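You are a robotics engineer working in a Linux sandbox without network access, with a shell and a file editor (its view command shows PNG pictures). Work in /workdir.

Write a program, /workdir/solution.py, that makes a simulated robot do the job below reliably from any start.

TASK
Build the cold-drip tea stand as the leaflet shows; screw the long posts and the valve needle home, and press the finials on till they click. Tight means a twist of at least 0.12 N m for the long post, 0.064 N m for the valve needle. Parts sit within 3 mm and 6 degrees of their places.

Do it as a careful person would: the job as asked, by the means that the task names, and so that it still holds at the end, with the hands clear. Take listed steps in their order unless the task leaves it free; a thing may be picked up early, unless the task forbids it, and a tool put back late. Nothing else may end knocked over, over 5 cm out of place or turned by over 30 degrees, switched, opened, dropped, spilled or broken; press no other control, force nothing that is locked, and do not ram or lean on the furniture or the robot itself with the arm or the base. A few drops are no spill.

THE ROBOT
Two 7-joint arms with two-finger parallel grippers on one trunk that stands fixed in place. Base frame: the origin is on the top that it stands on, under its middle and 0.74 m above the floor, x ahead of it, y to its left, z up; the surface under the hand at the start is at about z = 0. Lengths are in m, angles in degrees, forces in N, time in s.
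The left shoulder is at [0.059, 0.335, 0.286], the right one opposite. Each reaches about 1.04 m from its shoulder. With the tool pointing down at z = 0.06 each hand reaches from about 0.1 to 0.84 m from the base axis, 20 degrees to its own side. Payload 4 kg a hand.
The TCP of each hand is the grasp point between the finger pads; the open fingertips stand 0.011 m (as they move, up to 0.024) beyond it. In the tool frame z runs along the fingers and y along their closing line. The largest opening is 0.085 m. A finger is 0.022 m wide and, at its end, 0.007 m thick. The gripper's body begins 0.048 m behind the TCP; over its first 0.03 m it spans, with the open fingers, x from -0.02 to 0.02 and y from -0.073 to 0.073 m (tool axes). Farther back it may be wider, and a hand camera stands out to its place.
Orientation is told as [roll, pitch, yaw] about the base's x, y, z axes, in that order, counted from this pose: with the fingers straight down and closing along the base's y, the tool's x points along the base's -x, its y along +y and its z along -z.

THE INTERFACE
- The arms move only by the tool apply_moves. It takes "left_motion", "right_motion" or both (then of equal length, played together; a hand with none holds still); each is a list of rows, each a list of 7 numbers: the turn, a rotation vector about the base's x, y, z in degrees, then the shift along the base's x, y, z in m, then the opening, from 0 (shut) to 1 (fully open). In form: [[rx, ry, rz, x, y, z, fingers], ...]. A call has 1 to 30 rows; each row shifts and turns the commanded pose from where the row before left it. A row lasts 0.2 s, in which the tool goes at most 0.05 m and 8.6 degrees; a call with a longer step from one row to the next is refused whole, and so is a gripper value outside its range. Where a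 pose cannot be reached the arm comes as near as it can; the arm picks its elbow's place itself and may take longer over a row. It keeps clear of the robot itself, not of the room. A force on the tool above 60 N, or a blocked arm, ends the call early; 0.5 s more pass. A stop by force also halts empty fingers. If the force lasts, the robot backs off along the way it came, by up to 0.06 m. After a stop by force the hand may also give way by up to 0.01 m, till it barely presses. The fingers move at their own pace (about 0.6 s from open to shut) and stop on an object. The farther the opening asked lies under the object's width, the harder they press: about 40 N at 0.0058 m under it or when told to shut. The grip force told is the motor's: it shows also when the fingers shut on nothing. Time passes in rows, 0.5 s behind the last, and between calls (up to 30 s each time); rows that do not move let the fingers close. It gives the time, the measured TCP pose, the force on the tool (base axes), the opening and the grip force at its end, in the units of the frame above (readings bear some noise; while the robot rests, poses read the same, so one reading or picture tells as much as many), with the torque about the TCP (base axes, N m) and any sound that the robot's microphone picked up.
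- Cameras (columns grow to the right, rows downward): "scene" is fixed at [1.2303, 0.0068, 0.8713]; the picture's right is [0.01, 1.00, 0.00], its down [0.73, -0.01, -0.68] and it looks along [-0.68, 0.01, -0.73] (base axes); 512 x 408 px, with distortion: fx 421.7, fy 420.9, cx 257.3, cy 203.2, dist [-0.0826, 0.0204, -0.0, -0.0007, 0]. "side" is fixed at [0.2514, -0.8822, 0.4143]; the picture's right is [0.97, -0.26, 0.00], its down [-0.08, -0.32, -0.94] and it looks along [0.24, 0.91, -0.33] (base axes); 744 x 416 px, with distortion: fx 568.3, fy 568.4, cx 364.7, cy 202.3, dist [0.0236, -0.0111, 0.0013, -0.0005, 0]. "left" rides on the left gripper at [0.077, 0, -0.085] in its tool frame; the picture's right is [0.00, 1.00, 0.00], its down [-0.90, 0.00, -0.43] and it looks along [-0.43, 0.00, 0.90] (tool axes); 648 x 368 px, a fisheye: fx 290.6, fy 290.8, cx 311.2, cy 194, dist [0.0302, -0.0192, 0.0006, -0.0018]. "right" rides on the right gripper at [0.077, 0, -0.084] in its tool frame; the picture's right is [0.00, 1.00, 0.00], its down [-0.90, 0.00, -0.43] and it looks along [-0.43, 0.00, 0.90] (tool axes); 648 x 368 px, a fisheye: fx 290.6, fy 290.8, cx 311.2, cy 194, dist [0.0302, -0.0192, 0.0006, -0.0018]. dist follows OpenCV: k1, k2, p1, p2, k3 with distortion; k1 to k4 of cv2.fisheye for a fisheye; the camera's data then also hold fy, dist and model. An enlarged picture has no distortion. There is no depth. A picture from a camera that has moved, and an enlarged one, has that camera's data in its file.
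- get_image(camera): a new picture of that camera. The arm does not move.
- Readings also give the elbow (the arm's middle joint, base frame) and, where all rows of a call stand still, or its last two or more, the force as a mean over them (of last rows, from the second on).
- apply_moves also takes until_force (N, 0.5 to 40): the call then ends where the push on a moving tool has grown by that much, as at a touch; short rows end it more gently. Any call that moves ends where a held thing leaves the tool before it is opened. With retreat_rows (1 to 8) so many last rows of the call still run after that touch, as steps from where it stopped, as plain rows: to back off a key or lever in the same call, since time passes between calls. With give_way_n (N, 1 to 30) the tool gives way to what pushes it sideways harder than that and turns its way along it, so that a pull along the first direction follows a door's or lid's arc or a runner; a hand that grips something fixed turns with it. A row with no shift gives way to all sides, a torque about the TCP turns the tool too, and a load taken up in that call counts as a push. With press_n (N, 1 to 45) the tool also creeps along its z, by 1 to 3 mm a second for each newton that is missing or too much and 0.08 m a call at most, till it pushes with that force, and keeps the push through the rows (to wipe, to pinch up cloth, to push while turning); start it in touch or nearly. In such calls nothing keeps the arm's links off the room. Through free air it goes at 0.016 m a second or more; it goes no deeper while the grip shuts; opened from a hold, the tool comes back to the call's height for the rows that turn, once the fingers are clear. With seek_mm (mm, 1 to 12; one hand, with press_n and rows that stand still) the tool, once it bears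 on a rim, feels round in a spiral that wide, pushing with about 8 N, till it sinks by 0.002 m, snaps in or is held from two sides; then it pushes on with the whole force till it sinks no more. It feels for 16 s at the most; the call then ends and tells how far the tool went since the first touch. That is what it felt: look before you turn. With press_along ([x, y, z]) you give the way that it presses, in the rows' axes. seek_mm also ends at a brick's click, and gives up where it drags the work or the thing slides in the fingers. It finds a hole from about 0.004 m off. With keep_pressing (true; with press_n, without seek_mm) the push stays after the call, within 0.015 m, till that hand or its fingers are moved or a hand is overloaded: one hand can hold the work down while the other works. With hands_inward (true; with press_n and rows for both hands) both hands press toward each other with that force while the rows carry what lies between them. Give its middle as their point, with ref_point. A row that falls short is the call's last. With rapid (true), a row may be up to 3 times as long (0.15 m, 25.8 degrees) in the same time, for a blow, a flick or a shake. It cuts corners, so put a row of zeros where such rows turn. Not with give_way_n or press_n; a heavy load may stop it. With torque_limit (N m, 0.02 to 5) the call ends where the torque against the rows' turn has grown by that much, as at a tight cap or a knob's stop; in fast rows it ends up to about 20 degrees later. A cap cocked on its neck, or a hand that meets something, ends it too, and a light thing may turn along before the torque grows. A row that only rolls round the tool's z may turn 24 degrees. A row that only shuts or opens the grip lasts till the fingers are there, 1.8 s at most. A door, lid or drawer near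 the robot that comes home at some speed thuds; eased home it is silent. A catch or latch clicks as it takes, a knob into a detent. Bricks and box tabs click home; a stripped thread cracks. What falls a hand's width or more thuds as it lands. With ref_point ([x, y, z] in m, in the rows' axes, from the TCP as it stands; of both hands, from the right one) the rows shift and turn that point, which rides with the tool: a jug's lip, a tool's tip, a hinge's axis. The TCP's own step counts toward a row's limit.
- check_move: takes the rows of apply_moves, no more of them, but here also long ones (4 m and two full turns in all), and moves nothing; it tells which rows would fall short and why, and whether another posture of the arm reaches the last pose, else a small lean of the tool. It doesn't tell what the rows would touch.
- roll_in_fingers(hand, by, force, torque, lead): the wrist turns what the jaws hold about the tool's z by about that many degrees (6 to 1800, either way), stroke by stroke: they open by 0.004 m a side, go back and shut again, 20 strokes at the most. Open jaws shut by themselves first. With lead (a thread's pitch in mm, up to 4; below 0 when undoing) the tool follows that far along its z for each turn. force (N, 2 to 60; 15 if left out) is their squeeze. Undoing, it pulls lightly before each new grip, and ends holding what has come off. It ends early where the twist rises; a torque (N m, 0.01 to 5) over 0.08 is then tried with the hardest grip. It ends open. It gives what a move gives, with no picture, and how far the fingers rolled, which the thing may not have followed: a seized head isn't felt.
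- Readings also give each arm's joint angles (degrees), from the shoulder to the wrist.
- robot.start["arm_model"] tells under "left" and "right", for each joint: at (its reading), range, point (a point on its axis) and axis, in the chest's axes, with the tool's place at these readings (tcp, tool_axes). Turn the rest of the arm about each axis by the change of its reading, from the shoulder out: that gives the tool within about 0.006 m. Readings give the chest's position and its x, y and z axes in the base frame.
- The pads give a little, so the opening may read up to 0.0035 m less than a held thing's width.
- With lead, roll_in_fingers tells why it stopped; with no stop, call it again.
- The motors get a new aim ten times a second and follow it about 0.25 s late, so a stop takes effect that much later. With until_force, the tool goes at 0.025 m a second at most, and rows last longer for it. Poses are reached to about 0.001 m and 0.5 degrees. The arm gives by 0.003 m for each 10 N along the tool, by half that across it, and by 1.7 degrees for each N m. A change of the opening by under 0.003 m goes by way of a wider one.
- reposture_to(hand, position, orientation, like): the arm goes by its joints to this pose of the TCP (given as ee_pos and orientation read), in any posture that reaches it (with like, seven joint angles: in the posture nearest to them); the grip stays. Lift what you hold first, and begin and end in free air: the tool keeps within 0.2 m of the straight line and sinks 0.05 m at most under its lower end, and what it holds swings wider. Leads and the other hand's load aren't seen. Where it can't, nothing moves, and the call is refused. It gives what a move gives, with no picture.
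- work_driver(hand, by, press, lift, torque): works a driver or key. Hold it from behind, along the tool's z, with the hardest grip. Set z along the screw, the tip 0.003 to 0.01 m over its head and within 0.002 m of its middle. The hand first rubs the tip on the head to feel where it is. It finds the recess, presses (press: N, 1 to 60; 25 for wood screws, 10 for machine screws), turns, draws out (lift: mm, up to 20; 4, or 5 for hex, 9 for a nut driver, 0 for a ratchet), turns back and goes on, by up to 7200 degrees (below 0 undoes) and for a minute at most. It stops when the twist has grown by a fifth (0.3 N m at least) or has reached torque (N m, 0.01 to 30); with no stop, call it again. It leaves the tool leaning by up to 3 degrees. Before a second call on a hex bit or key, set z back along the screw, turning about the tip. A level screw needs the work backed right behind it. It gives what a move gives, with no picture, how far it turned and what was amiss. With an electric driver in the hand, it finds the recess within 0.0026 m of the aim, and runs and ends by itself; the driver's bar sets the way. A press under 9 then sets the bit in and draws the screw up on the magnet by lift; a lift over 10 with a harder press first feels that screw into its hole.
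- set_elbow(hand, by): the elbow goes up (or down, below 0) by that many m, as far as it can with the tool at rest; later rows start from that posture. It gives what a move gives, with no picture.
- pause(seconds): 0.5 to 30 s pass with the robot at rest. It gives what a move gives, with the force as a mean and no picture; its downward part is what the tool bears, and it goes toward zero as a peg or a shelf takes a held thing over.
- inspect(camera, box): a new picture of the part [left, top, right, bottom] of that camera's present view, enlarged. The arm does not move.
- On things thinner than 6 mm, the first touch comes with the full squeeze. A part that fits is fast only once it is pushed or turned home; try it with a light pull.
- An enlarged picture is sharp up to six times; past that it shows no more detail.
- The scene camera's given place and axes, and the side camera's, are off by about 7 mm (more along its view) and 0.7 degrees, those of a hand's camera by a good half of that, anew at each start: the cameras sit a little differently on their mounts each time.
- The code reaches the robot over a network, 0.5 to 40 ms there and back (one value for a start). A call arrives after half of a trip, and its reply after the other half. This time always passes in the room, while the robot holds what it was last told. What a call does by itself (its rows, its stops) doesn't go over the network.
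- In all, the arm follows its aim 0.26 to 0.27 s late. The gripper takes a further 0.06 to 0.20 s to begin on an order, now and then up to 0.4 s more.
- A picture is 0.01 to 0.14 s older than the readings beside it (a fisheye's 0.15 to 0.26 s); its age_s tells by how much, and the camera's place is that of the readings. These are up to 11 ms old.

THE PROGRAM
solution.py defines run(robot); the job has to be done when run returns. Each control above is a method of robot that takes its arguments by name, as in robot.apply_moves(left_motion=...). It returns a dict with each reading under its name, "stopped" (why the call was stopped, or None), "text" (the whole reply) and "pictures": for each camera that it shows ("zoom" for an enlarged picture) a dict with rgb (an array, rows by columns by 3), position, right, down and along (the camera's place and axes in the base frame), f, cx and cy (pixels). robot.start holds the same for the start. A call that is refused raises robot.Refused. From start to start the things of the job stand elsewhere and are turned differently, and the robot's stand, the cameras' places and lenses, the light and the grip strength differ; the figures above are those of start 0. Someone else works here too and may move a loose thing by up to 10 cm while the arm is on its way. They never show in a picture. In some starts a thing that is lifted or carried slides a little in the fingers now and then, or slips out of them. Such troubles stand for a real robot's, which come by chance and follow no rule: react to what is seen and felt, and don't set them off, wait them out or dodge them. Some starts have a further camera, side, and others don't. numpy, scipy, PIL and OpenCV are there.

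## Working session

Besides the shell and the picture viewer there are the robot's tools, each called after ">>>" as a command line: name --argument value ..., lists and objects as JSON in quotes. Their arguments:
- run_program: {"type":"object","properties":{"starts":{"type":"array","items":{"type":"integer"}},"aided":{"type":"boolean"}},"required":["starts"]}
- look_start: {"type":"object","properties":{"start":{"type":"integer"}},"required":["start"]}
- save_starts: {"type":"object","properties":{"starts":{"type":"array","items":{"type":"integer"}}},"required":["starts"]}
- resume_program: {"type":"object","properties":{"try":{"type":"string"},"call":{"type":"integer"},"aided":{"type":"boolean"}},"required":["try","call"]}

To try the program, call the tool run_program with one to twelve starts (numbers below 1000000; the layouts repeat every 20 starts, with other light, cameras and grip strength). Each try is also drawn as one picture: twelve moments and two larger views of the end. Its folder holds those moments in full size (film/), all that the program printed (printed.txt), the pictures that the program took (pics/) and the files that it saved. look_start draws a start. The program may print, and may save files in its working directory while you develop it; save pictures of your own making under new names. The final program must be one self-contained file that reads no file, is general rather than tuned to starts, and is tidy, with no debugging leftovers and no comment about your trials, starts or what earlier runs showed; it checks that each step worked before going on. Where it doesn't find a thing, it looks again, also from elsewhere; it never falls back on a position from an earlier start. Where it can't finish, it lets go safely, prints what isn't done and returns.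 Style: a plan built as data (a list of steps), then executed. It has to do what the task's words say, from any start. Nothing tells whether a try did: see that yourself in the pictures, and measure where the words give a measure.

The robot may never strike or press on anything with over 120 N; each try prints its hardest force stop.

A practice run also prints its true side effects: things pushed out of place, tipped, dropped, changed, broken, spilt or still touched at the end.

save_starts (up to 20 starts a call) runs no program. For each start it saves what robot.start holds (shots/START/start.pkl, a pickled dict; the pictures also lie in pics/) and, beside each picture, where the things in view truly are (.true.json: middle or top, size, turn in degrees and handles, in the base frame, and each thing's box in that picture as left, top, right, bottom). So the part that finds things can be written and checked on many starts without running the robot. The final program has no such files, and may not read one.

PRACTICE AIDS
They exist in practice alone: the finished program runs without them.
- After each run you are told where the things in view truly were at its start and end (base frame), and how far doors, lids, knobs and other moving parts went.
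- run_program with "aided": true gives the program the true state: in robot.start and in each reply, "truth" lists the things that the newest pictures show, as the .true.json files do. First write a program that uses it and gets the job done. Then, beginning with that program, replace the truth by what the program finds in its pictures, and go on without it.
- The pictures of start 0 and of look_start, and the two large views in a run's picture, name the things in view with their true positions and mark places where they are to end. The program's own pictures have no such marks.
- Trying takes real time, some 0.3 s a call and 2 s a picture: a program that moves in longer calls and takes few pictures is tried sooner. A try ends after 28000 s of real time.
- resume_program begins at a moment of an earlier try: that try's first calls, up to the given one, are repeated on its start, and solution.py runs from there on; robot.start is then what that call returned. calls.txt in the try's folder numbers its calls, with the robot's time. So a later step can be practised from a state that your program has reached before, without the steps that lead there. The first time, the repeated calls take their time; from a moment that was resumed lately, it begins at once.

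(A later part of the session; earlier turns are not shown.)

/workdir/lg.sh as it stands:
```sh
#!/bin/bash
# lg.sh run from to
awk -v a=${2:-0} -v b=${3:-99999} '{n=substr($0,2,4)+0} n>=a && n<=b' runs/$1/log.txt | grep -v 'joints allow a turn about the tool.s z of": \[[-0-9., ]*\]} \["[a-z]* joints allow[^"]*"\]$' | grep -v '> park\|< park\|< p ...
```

```bash
cd /workdir; W=200 ./lg.sh 015_start0 40 330 | sed 's/\[\[.*\]\]//' | grep -v 'apply [LR] n[0-9]* d\[[^]]*\] ->.*g0' | grep -v 'choose_grasp.*= \[\|carry_out =\|> fetch\|look ' | cut -c1-185; head -30 runs/015_start0/texts.txt | cut -c1-200
```

```text
[ 40 816.0] apply L n8 d[37.6 10.4 0.4] {'until_force': 4.0} -> [537.6 104.3 265.7] [ -0.1 0.5 -165.6] w22.0 g40 F[-1.1 -0.8 -0.7] Tz-0.03 
[ 41 816.9] apply L n2 d[-1.1 0.2 -9.8] {'until_force': 4.0} -> [536.1 104.3 256.9] [ -0.2 0. -165.6] w22.0 g40 F[ 1.1 -0.1 -0.2] Tz-0.01 
[ 42 819.4] apply L n9 d[ 0.2 0.1 -16.5] {'until_force': 4.0} -> [536.1 104.4 243.9] [ -0.3 0. -165.6] w22.0 g40 F[-0.3 0.2 -1.1] Tz-0.04 STOP  9 (left hand)
[ 42 819.4] extra {'heard': 'snap'} ['heard: snap']
[ 42 819.4] < insert = (536.4,104.4,216.0 h-165.5)
[ 47 823.9] fit measure_stand q0.76 d [ 0.4 0.2 -0. ] rot [0. 0. 0.]
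[ 47 823.9] fit measure_seat q0.00 d [0. 0. 0.] rot [0. 0. 0.]
[ 47 823.9] < measure_seat view47 finial@75,206  = (536.7,104.5,216.0 h44.2)
[ 47 823.9] fit check_fit q0.93 d [ 0.2 -0.1 -0.1] rot [0. 0.6 0. ]
[ 47 823.9] < check_fit left finial@75,206 finial(536.4,104.4,216.0 h-165.5)s0.88 = True
[ 47 823.9] truth brass finial [ 0.3 0.5 -0. ] yaw -145.0 tilt 0 z [0.216, 0.236]
[ 47 823.9] > carry_out finial@-75,206
[ 47 823.9] > study right finial(132.0,-158.0,0.0 h0.0)s0.39
[ 58 836.3] < study = True
[ 58 836.3] > pick left finial(130.4,-158.0,-0.0 h0.1)s0.90 Grasp(t0 o40 held(0.0,0.0,26.7 z=(0.000,0.000,-1.000) h180.0))
[ 61 847.5] repos R n1 d[0 0 0] -> [ 471.6 -454. 391.8] [ 0.2 -0.2 162.9] w85.3 g0 F[ 0.7 -0.6 -0.2] Tz-0.02 
[ 64 853.0] fit confirm q1.00 d [-0. 0.4 -0. ] rot [-0. 0. -0.]
[ 64 853.0] < confirm left finial(130.4,-158.0,-0.0 h0.1)s0.90 = True
[ 64 853.0] truth brass finial [0.6 0.6 0. ] yaw 173.0 tilt 0 z [0.0, 0.02]
[ 65 856.6] apply L n15 d[ 1.9 -0.5 -66.2] {'until_force': 4.0} -> [ 130.8 -158.5 26.2] [ 0.1 0.1 -149.8] w39.8 g0 F[ 0.2 -0.7 -0.5] Tz-0.01 
[ 66 858.0] apply L n2 d[0. 0. 0.] -> [ 130.8 -158.2 26.9] [ 0.2 0. -149.8] w21.5 g40 F[-0.2 -0.8 2.1] Tz-0.03 
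[ 67 860.3] apply L n9 d[ 0. 0. 65.] -> [ 131.4 -157.5 91.7] [ 0.1 0.1 -149.8] w21.5 g40 F[ 0.4 -0.3 0.4] Tz-0.01 
[ 67 860.3] > insert left finial@-75,206
[ 69 863.6] apply L n13 d[262.6 138.8 173.2] -> [392.9 -20.4 265. ] [ 0. 0.2 -150.5] w21.5 g40 F[ 0.3 -0.6 -0.6] Tz0.00 
[ 70 863.6] fit measure_load q0.74 d [-0.3 -0.2 0.2] rot [-0. 0.1 0. ]
[ 70 863.6] held (0.0,-0.0,26.7 z=(0.001,0.004,-1.000) h-179.9)
[ 70 863.6] truth brass finial [ 1. 0.4 -0.3] yaw 172.0 tilt 0 z [0.238, 0.258]
[ 70 863.6] fit measure_stand q0.79 d [ 1.9 -0.9 0.1] rot [0. 0. 0.]
[ 70 863.6] fit measure_seat q0.94 d [-0.1 -0. 0. ] rot [-0. -0. -0.]
[ 70 863.6] < measure_seat view70 finial@-75,206  = (431.0,-1.0,216.0 h44.2)
[ 71 866.2] apply L n9 d[36.9 18.8 -0.2] {'until_force': 4.0} -> [430.6 -0.6 265.1] [ 0. 0.1 -150.4] w21.5 g40 F[-0.1 0. -0.6] Tz-0.01 
[ 72 867.4] apply L n3 d[ 0.3 -0.4 -10.4] {'until_force': 4.0} -> [430.4 -0.7 255.1] [ 0.7 0.3 -150.5] w21.5 g40 F[ 0.3 -0.1 -0.8] Tz-0.01 
[ 73 869.6] apply L n9 d[ 0.2 -0.1 -16.2] {'until_force': 4.0} -> [430. -0.6 243.4] [ 0.4 0.2 -150.5] w21.5 g40 F[-0.9 0.2 -1.4] Tz0.03 STOP  9 (left hand)
[ 73 869.6] extra {'heard': 'snap'} ['heard: snap']
[ 73 869.6] < insert = (431.0,-1.0,216.0 h-150.6)
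[ 78 874.0] fit measure_stand q0.73 d [-0.2 -0.3 0.1] rot [ 0. -0. -0.2]
[ 78 874.0] fit measure_seat q0.00 d [0. 0. 0.] rot [0. 0. 0.]
[ 78 874.0] < measure_seat view78 finial@-75,206  = (430.8,-1.2,216.0 h44.1)
[ 78 874.0] fit check_fit q1.00 d [-0.3 -0.3 -0.1] rot [-0.4 0.7 0. ]
[ 78 874.0] < check_fit left finial@-75,206 finial(431.0,-1.0,216.0 h-150.6)s0.93 = True
[ 78 874.0] truth brass finial [ 0.2 1.2 -0. ] yaw 172.0 tilt 0 z [0.216, 0.236]
[ 78 874.0] > carry_out tank@0,197
[ 78 874.0] > pick left tank(657.9,209.7,10.0 h0.2)s0.43 Grasp(t0 o74 held(0.0,0.0,65.7 z=(0.000,0.000,-1.000) h180.0))
[ 81 879.0] fit confirm q0.90 d [-0.1 -0.1 0.1] rot [-0. 0. 0.1]
[ 81 879.0] < confirm left tank(657.9,209.7,10.0 h0.2)s0.43 = True
[ 81 879.0] truth water tank [1.2 0.3 0.4] yaw -144.0 tilt 0 z [0.01, 0.085]
[ 82 882.6] apply L n15 d[ -0.8 0.5 -65.5] {'until_force': 4.0} -> [657.4 209.5 75.5] [ 0.2 -0.1 -149.6] w74.7 g0 F[ 0.1 -0.2 0.1] Tz0.04 
[ 83 884.0] apply L n2 d[0. 0. 0.] -> [657.4 209.5 75.8] [ 0.2 0. -149.6] w55.5 g40 F[ 1.5 -0.7 0.1] Tz-0.03 
[ 84 886.4] apply L n9 d[ 0. 0. 65.] -> [657.1 210.3 140.3] [ 0.1 0. -149.6] w55.5 g40 F[-0.3 0. -0.4] Tz-0.01 
[ 84 886.4] > insert left tank@0,197
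[ 86 890.3] apply L n16 d[-206.3 -176.6 173.8] -> [451. 33.8 314.8] [ 0.3 0.2 -150.4] w55.5 g40 F[ 1.4 0.7 -0.3] Tz-0.05 
[ 87 890.3] fit measure_load q0.82 d [0.4 0.4 1.4] rot [0.4 0.3 0. ]
[ 87 890.3] held (-0.4,-0.3,64.3 z=(0.001,0.012,-1.000) h-179.9)
[ 87 890.3] truth water tank [ 0.1 0.6 -1. ] yaw -145.0 tilt 0 z [0.249, 0.324]
[ 87 890.3] fit measure_stand q0.78 d [-0.9 0.6 0.1] rot [ 0. -0. 0.1]
[ 87 890.3] fit measure_seat q0.94 d [-0. -0. 0.] rot [-0. 0. -0.]
[ 87 890.3] < measure_seat view87 tank@0,197  = (483.7,51.4,207.0 h44.1)
[ 88 892.7] apply L n8 d[33.2 19.9 -1.4] {'until_force': 4.0} -> [484.7 53.7 312.5] [ 0.7 0. -150.4] w55.5 g39 F[-0.8 -0.1 -0.8] Tz-0.02 
[ 89 894.4] apply L n6 d[ -1. -1.7 -27.2] {'until_force': 4.0} -> [484.7 51. 286. ] [ 0.9 0.4 -150.5] w55.5 g40 F[ 0.1 -0.2 -0.1] Tz-0.01 
[ 90 896.9] apply L n10 d[ -0.5 0.5 -18.4] {'until_force': 4.0} -> [484.3 51.6 273.2] [ 0.9 0.4 -150.5] w55.5 g40 F[-0.4 0.7 0.8] Tz-0.03 STOP  10 (left hand)
[ 90 896.9] < insert = (483.7,51.4,207.0 h-150.5)
[ 95 901.2] fit measure_stand q0.55 d [-0.3 0.1 0. ] rot [ 0. 0. -0.]
[ 95 901.2] fit measure_stand q0.55 d [-0.3 0.1 0. ] rot [ 0. 0. -0.]
[ 95 901.2] fit measure_seat q0.68 d [0. 0. 0.] rot [-0. 0. -0.]
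[ 95 901.2] < measure_seat view95 tank@0,197  = (483.5,51.5,207.0 h44.1)
[ 95 901.2] fit check_fit q0.87 d [ 0. -1.2 0.9] rot [ 0.1 0.5 -0. ]
[ 95 901.2] < check_fit left tank@0,197 tank(483.7,51.4,207.0 h-150.5)s0.67 = True
[ 95 901.2] truth water tank [ 1.5 -0.7 0.5] yaw -145.0 tilt 0 z [0.207, 0.282]
[ 95 901.2] > carry_out needle@0,208
[ 95 901.2] < choose_grasp [needle(772.3,225.9,10.1 z=(-0.030,-0.025,0.999) h-0.0)s0.66] [0] list24 0.082 = None
[ 95 901.2] > pick left needle(772.3,225.9,10.1 z=(-0.030,-0.025,0.999) h-0.0)s0.66 Grasp(t10 o36 held(-15.7,0.0,94.4 z=(0.174,0.000,-0.985) h180.0))
[ 98 906.5] fit confirm q0.88 d [-0.4 0.4 -0. ] rot [0.2 0.6 0. ]
[ 98 906.5] < confirm left needle(772.3,225.9,10.1 z=(-0.030,-0.025,0.999) h-0.0)s0.66 = True
[ 99 909.9] apply L n13 d[ -1.1 -1.6 -64.7] {'until_force': 4.0} -> [767. 222.8 106.6] [ -1.6 11.1 179.8] w35.6 g0 F[-0.7 -0.6 -0.7] Tz0.02 
[ 100 911.3] apply L n2 d[0. 0. 0.] -> [767. 222.7 106.8] [ -1.6 11.2 179.8] w17.7 g40 F[ 0. -1.1 0.2] Tz0.03 
[ 101 913.6] apply L n9 d[ 0. 0. 65.] -> [766.7 222.2 172.2] [ -1.6 11.2 179.7] w17.0 g39 F[ 0. -0.1 1.3] Tz0.00 
[ 103 918.1] apply L n19 d[-326.6 -171.2 226.2] -> [440. 51.4 398.1] [ 0. 10.4 179.3] w17.0 g39 F[-0.5 0.2 0.4] Tz0.00 
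[ 104 918.1] fit measure_load q0.95 d [-1.9 0.5 -0.4] rot [0.4 1.3 0. ]
[ 104 918.1] held (-16.9,-0.7,95.7 z=(0.199,0.009,-0.980) h-179.9)
[ 104 918.1] fit measure_stand q0.56 d [ 0.4 -0.1 0. ] rot [ 0. -0. 0.1]
[ 104 918.1] fit measure_stand q0.56 d [-0.7 -1.1 -0. ] rot [0. 0. 0.1]
[ 104 918.1] fit measure_seat q0.93 d [0.7 0.3 0. ] rot [-0. 0. 0.]
[ 104 918.1] < measure_seat view104 needle@0,208  = (484.5,50.5,218.0 h44.2)
[ 105 921.0] apply L n9 d[40.6 -1.6 0.3] {'until_force': 4.0} -> [481.3 50.6 397.7] [ 0.6 11.4 179.4] w17.0 g40 F[-0.2 0. 0. ] Tz-0.03 
[ 106 923.7] apply L n11 d[ 0.8 0.1 -53.5] {'until_force': 4.0} -> [482.3 50. 344.3] [ 0.6 11.4 179.4] w17.0 g40 F[-0.8 0.2 0.1] Tz0.00 
[ 108 927.4] apply L n21 d[ -0.1 0.3 -40.1] {'until_force': 4.0} -> [482.3 49.3 320.2] [ 0.5 11.4 179.4] w17.0 g40 F[ 0. -0.2 1.6] Tz0.00 STOP  16 (left hand)
[ 108 927.4] NEEDLE foot (484.7,49.1,223.0 z=(0.001,-0.000,1.000) h179.2) tool (482.3,49.3,320.2 z=(0.198,-0.011,-0.980) h-0.6)
[ 110 929.0] apply L n5 d[0. 0. 0.] {'press_n': 5} -> [482.3 49.3 320.2] [ 0.5 11.4 179.4] w17.0 g40 F[-0.5 0.4 5.1] Tz0.02 
[ 110 929.0] NEEDLE foot (484.7,49.1,223.0 z=(0.001,-0.000,1.000) h179.2)
[ 115 933.8] fit fit q0.85 d [-0.3 0.2 -0. ] rot [ 0. 0.2 -0. ]
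[ 115 933.8] NEEDLE let go (484.4,49.3,223.0 z=(0.004,-0.000,1.000) h179.2) 0.8518518805503845
[ 118 937.6] apply L n10 d[ -0.6 0.2 -46.8] {'until_force': 4.0} -> [484.1 51.1 313.1] [ -0.1 0.1 179.3] w35.7 g0 F[-0.1 0.8 -0.7] Tz0.00 
[ 119 939.0] apply L n2 d[0. 0. 0.] -> [484. 51. 313.5] [ -0.1 0.1 178.8] w17.1 g40 F[-0.1 -0.5 0.7] Tz-0.03 
[ 120 939.0] truth stand shelf [ -0.5 1.5 -31. ] yaw 45.0 tilt 0 z [0.206, 0.216]
[ 120 939.0] truth water tank [-0.5 0.5 3. ] yaw -145.0 tilt 0 z [0.207, 0.282]
[ 121 961.2] roll_ L n1 d[0 0 0] {'by': 360, 'torque': 0.1, 'lead': 1.0} -> [483.9 51.6 313.2] [ 0. 0.1 -1.3] w26.1 g0 F[ 0.2 0.7 -0.4] Tz0.00 
[ 121 961.2] extra {'fingers rolled': 360.0, 'strokes': 3} ['fingers rolled: 360.0', 'strokes: 3']
[ 121 961.2] NEEDLE foot (483.7,51.6,222.2 z=(0.002,-0.000,1.000) h-1.3)
[ 122 961.2] truth stand shelf [ -0.5 1.5 -31. ] yaw 45.0 tilt 0 z [0.206, 0.216]
[ 122 961.2] truth water tank [-0.5 0.5 3. ] yaw -94.0 tilt 0 z [0.207, 0.282]
[ 124 996.3] roll_ L n1 d[0 0 0] {'by': 360, 'torque': 0.1, 'lead': 1.0} -> [483.8 51.6 313.1] [ 0.4 -0.1 88.8] w26.1 g0 F[-0.1 -0.5 0.3] Tz-0.01 
[ 124 996.3] extra {'fingers rolled': 360.0, 'strokes': 4} ['fingers rolled: 360.0', 'strokes: 4']
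[ 124 996.3] NEEDLE foot (483.2,51.8,222.1 z=(0.007,-0.002,1.000) h88.8)
[ 125 996.3] truth stand shelf [ -0.5 1.5 -31. ] yaw 45.0 tilt 0 z [0.206, 0.216]
[ 125 996.3] truth water tank [-0.5 -0.5 3. ] yaw -26.0 tilt 0 z [0.207, 0.282]
[ 126 1028.0] roll_ L n1 d[0 0 0] {'by': 360, 'torque': 0.1, 'lead': 1.0} -> [485.1 52.1 313.1] [ 0.6 -0.3 88.6] w26.1 g0 F[-0.9 -0.3 -0.2] Tz-0.01 
[ 126 1028.0] extra {'fingers rolled': 360.0, 'strokes': 4} ['fingers rolled: 360.0', 'strokes: 4']
[ 126 1028.0] NEEDLE foot (484.2,52.6,222.1 z=(0.010,-0.005,1.000) h88.6)
[ 127 1028.0] truth stand shelf [ -0.5 1.5 -31. ] yaw 45.0 tilt 0 z [0.206, 0.216]
[ 127 1028.0] truth water tank [0.5 0.5 3. ] yaw 70.0 tilt 0 z [0.207, 0.282]
[ 128 1060.0] roll_ L n1 d[0 0 0] {'by': 360, 'torque': 0.1, 'lead': 1.0} -> [484.7 52.1 313.3] [ 0.7 -0.1 88.4] w26.1 g0 F[ 0.3 -0.7 -0.1] Tz0.00 
[ 128 1060.0] extra {'fingers rolled': 360.0, 'strokes': 4} ['fingers rolled: 360.0', 'strokes: 4']
[ 128 1060.0] NEEDLE foot (483.6,52.3,222.3 z=(0.012,-0.002,1.000) h88.4)
[ 129 1060.0] truth stand shelf [ -0.5 2.5 -31. ] yaw 44.0 tilt 0 z [0.206, 0.216]
[ 129 1060.0] truth water tank [-0.5 0.5 3. ] yaw 142.0 tilt 0 z [0.207, 0.282]
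[ 130 1091.7] roll_ L n1 d[0 0 0] {'by': 360, 'torque': 0.1, 'lead': 1.0} -> [485.4 52.3 314. ] [ 1.3 -0.4 88.4] w26.1 g0 F[-0.4 -0.1 0. ] Tz-0.04 
[ 130 1091.7] extra {'fingers rolled': 360.0, 'strokes': 4} ['fingers rolled: 360.0', 'strokes: 4']
[ 130 1091.7] NEEDLE foot (483.4,53.0,223.0 z=(0.022,-0.008,1.000) h88.4)
[ 131 1091.7] truth stand shelf [ -0.5 1.5 -31. ] yaw 44.0 tilt 0 z [0.206, 0.216]
[ 131 1091.7] truth water tank [-0.5 1.5 3. ] yaw -89.0 tilt 0 z [0.207, 0.282]
[ 132 1124.0] roll_ L n1 d[0 0 0] {'by': 360, 'torque': 0.1, 'lead': 1.0} -> [484.3 52.7 314.3] [ 0.9 -0.3 88. ] w26.1 g0 F[-0.3 0.6 -0.4] Tz0.01 
[ 132 1124.0] extra {'fingers rolled': 360.0, 'strokes': 4} ['fingers rolled: 360.0', 'strokes: 4']
[ 132 1124.0] NEEDLE foot (482.9,53.2,223.3 z=(0.016,-0.006,1.000) h88.0)
[ 133 1124.0] truth stand shelf [ -0.5 2.5 -31. ] yaw 44.0 tilt 0 z [0.206, 0.216]
[ 133 1124.0] truth water tank [-0.5 3.5 3. ] yaw 102.0 tilt 0 z [0.207, 0.282]
[ 134 1156.0] roll_ L n1 d[0 0 0] {'by': 360, 'torque': 0.1, 'lead': 1.0} -> [483.8 53.6 315.9] [ 1.3 -0.8 87.9] w26.3 g0 F[-0.2 -0.1 0.2] Tz0.03 
[ 134 1156.0] extra {'fingers rolled': 360.0, 'strokes': 4} ['fingers rolled: 360.0', 'strokes: 4']
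[ 134 1156.0] NEEDLE foot (481.8,54.9,224.9 z=(0.022,-0.015,1.000) h87.9)
[ 135 1156.0] truth stand shelf [ -1.5 2.5 -31. ] yaw 45.0 tilt 0 z [0.206, 0.216]
[ 135 1156.0] truth water tank [-1.5 3.5 3. ] yaw -82.0 tilt 0 z [0.207, 0.282]
[ 136 1187.3] roll_ L n1 d[0 0 0] {'by': 360, 'torque': 0.1, 'lead': 1.0} -> [484.9 52.3 316.6] [ 1.1 -1.1 87.7] w26.0 g0 F[-1.1 1.1 0.1] Tz-0.01 
[ 136 1187.3] extra {'fingers rolled': 360.0, 'strokes': 4} ['fingers rolled: 360.0', 'strokes: 4']
[ 136 1187.3] NEEDLE foot (483.2,54.1,225.6 z=(0.018,-0.020,1.000) h87.7)
[ 137 1187.3] truth stand shelf [ -1.5 2.5 -31. ] yaw 45.0 tilt 0 z [0.206, 0.216]
[ 137 1187.3] truth water tank [-1.5 3.5 3. ] yaw 156.0 tilt 0 z [0.207, 0.282]
[ 142 1191.7] fit fit q0.63 d [-0.5 -0.1 -0.1] rot [ 0.1 -0.1 0. ]
[ 142 1191.7] NEEDLE end (484.1,50.4,221.9 z=(-0.001,-0.001,1.000) h44.2) 0.6263969540596008
[ 142 1191.7] > carry_out lid@0,266
[ 142 1191.7] > pick left lid(724.9,386.3,0.0 h-0.0)s0.63 Grasp(t0 o74 held(0.0,0.0,28.2 z=(0.000,0.000,-1.000) h180.0))
[ 145 1196.6] fit confirm q0.85 d [-0.1 0.8 0.1] rot [ 0. -0. 0.]
[ 145 1196.6] < confirm left lid(724.9,386.3,0.0 h-0.0)s0.63 = True
[ 145 1196.6] truth tank lid [-0.7 -0.1 -0.3] yaw 56.0 tilt 0 z [0.0, 0.017]
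[ 146 1200.3] apply L n15 d[ -1. -0.5 -65.1] {'until_force': 4.0} -> [724.4 385.4 28.5] [ 0.2 0.2 60.1] w74.3 g0 F[0. 0.6 0.1] Tz0.00 
[ 147 1202.2] apply L n2 d[0. 0. 0.] -> [724.3 384.9 29.3] [-0.1 0. 60.1] w55.5 g40 F[-0.5 0.2 -0.3] Tz-0.02 
[ 148 1204.5] apply L n9 d[ 0. 0. 65.] -> [724.1 385.5 94.6] [-0.1 0. 60.1] w55.5 g40 F[-0.1 0.7 -0.1] Tz0.01 
[ 148 1204.5] > insert left lid@0,266
[ 150 1208.4] apply L n16 d[-221.1 -301.2 258. ] -> [502.9 82.3 352.5] [ 0. 0. 59.2] w55.5 g40 F[-1.1 0.5 -0.5] Tz-0.04 
[ 151 1208.4] fit measure_load q0.90 d [-0.1 -1.1 0. ] rot [ 0.6 -0.4 -0. ]
[ 151 1208.4] held (-0.3,-0.5,29.2 z=(0.012,-0.000,-1.000) h-179.9)
[ 151 1208.4] truth tank lid [-0.4 0.8 0.4] yaw 55.0 tilt 0 z [0.323, 0.34]
[ 151 1208.4] fit measure_stand q0.50 d [-0.3 0.2 0. ] rot [-0. -0. -0.2]
[ 151 1208.4] fit measure_stand q0.69 d [-0.3 0.7 0. ] rot [-0. -0. -0.7]
[ 151 1208.4] fit measure_seat q0.43 d [ 0.2 -0. 0. ] rot [0. 0. 0.]
[ 151 1208.4] < measure_seat view151 lid@0,266  = (483.7,50.5,276.0 h44.0)
[ 152 1211.1] apply L n8 d[-20.3 -34.2 -0. ] {'until_force': 4.0} -> [483.3 49.7 352.2] [-0.2 0.4 59.2] w55.5 g40 F[ 0.9 -0.1 -0.3] Tz0.02 
[ 153 1213.3] apply L n8 d[ 0. 1.1 -36. ] {'until_force': 4.0} -> [483.1 50.7 315.8] [ 0. 1.1 59.2] w55.5 g40 F[-0.8 0.5 -0.2] Tz-0.03 
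[ 154 1215.0] apply L n8 d[ 0.1 0. -14.8] {'until_force': 4.0} -> [483.9 50.1 310.7] [-0.3 1.1 59.2] w55.5 g39 F[-0.1 0. 0.7] Tz-0.03 STOP  6 (left hand)
[ 155 1216.6] apply L n5 d[0. 0. 0.] {'press_n': 8} -> [484. 49.8 310.3] [-0.5 1.1 59.2] w55.5 g40 F[ 1.3 -0.6 7.1] Tz0.00 
[ 156 1221.3] apply L n5 d[0. 0. 0.] {'press_n': 10, 'seek_mm': 4} -> [485.8 48.5 305.3] [ 1.3 0.4 59.3] w55.5 g40 F[-0.4 0.7 1.3] Tz-0.03 STOP  5 (left hand): it sank and bears again, 
[ 156 1221.3] extra {'the left tool went since the first touch': [0.0017, -0.0013, -0.005]} ['the left tool went since the first touch: [0.0017, -0.0013, -0.005]']
[ 156 1221.3] < insert = (483.7,50.5,276.0 h59.1)
[ 161 1225.6] fit measure_stand q0.63 d [-0.7 0. 0. ] rot [ 0. -0. 0.1]
[ 161 1225.6] fit measure_stand q0.69 d [-0.3 -0.4 0. ] rot [ 0. -0. -0.3]
[ 161 1225.6] fit measure_seat q0.50 d [0.2 0.2 0. ] rot [-0. 0. 0.]
[ 161 1225.6] < measure_seat view161 lid@0,266  = (483.1,50.7,276.0 h44.1)
[ 161 1225.6] fit check_fit q0.97 d [0.7 0.2 0.1] rot [ 0.4 -0.3 0. ]
[ 161 1225.6] < check_fit left lid@0,266 lid(483.7,50.5,276.0 h59.1)s0.70 = True
[ 161 1225.6] truth tank lid [ 1.1 -0.8 -0.3] yaw 54.0 tilt 0 z [0.276, 0.293]
[ 161 1225.6] SAY The stand is built.
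[ 161 1225.6] > finish 
[ 163 1230.6] < finish = None
12 clock: 772.7
left_ee_pos: [0.4844, 0.0525, 0.225]
left_orientation: [-0.1, -0.2, -135.4]
left_force: [-0.4, -0.1, 1.3]
left_torque: [0.0, -0.01, -0.02]
left_grip_width: 0.0581
left_gripper_force: 39.6
left_joint angles: [38.9, 30.6, 9.7, 80.7, -5.4, 69.2, -73.1]
left_elbow: [0.233, 0.1987, 0.6474]
right_ee_pos: [0.4713, -0.455, 0.3911]
right_orientation: [0.0, 0.4, 162.9]
right_force: [0.3, -0.3, -0.4]
right_torque: [-0.02, 0.0, 0.02]
right_grip_width: 0.0853
right_gripper_force: 0.0
right_joint angles: [-11.3, 15.5, 8.2, 72.8, -2.2, 91.4, 2.0]
right_elbow: [0.1677, -0.3565, 0.6867]
left joints allow a turn about the tool's z of: [300.0, -140.0]
chest position: [-0.0001, 0.0001, 0.2857]
chest axes: [[1.0, 0.0, 0.0], [0.0, 1.0, 0.0], [0.0, 0.0, 1.0]]
stopped in row 13 (left hand): the force on the tool changed by as much as was asked; the commanded pose now lies on the row's line, as far along as the tool got 

42 clock: 819.4
left_ee_pos: [0.5361, 0.1044, 0.2439]
left_orientation: [-0.3, 0.0, -165.6]
left_force: [-0.3, 0.2, -1.1]
left_torque: [0.05, 0.02, -0.04]
left_grip_width: 0.022
left_gripper_force: 40.1
left_joint angles: [28.0, 32.4, 4.6, 73.8, -2.3, 74.0, -37.9]
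```

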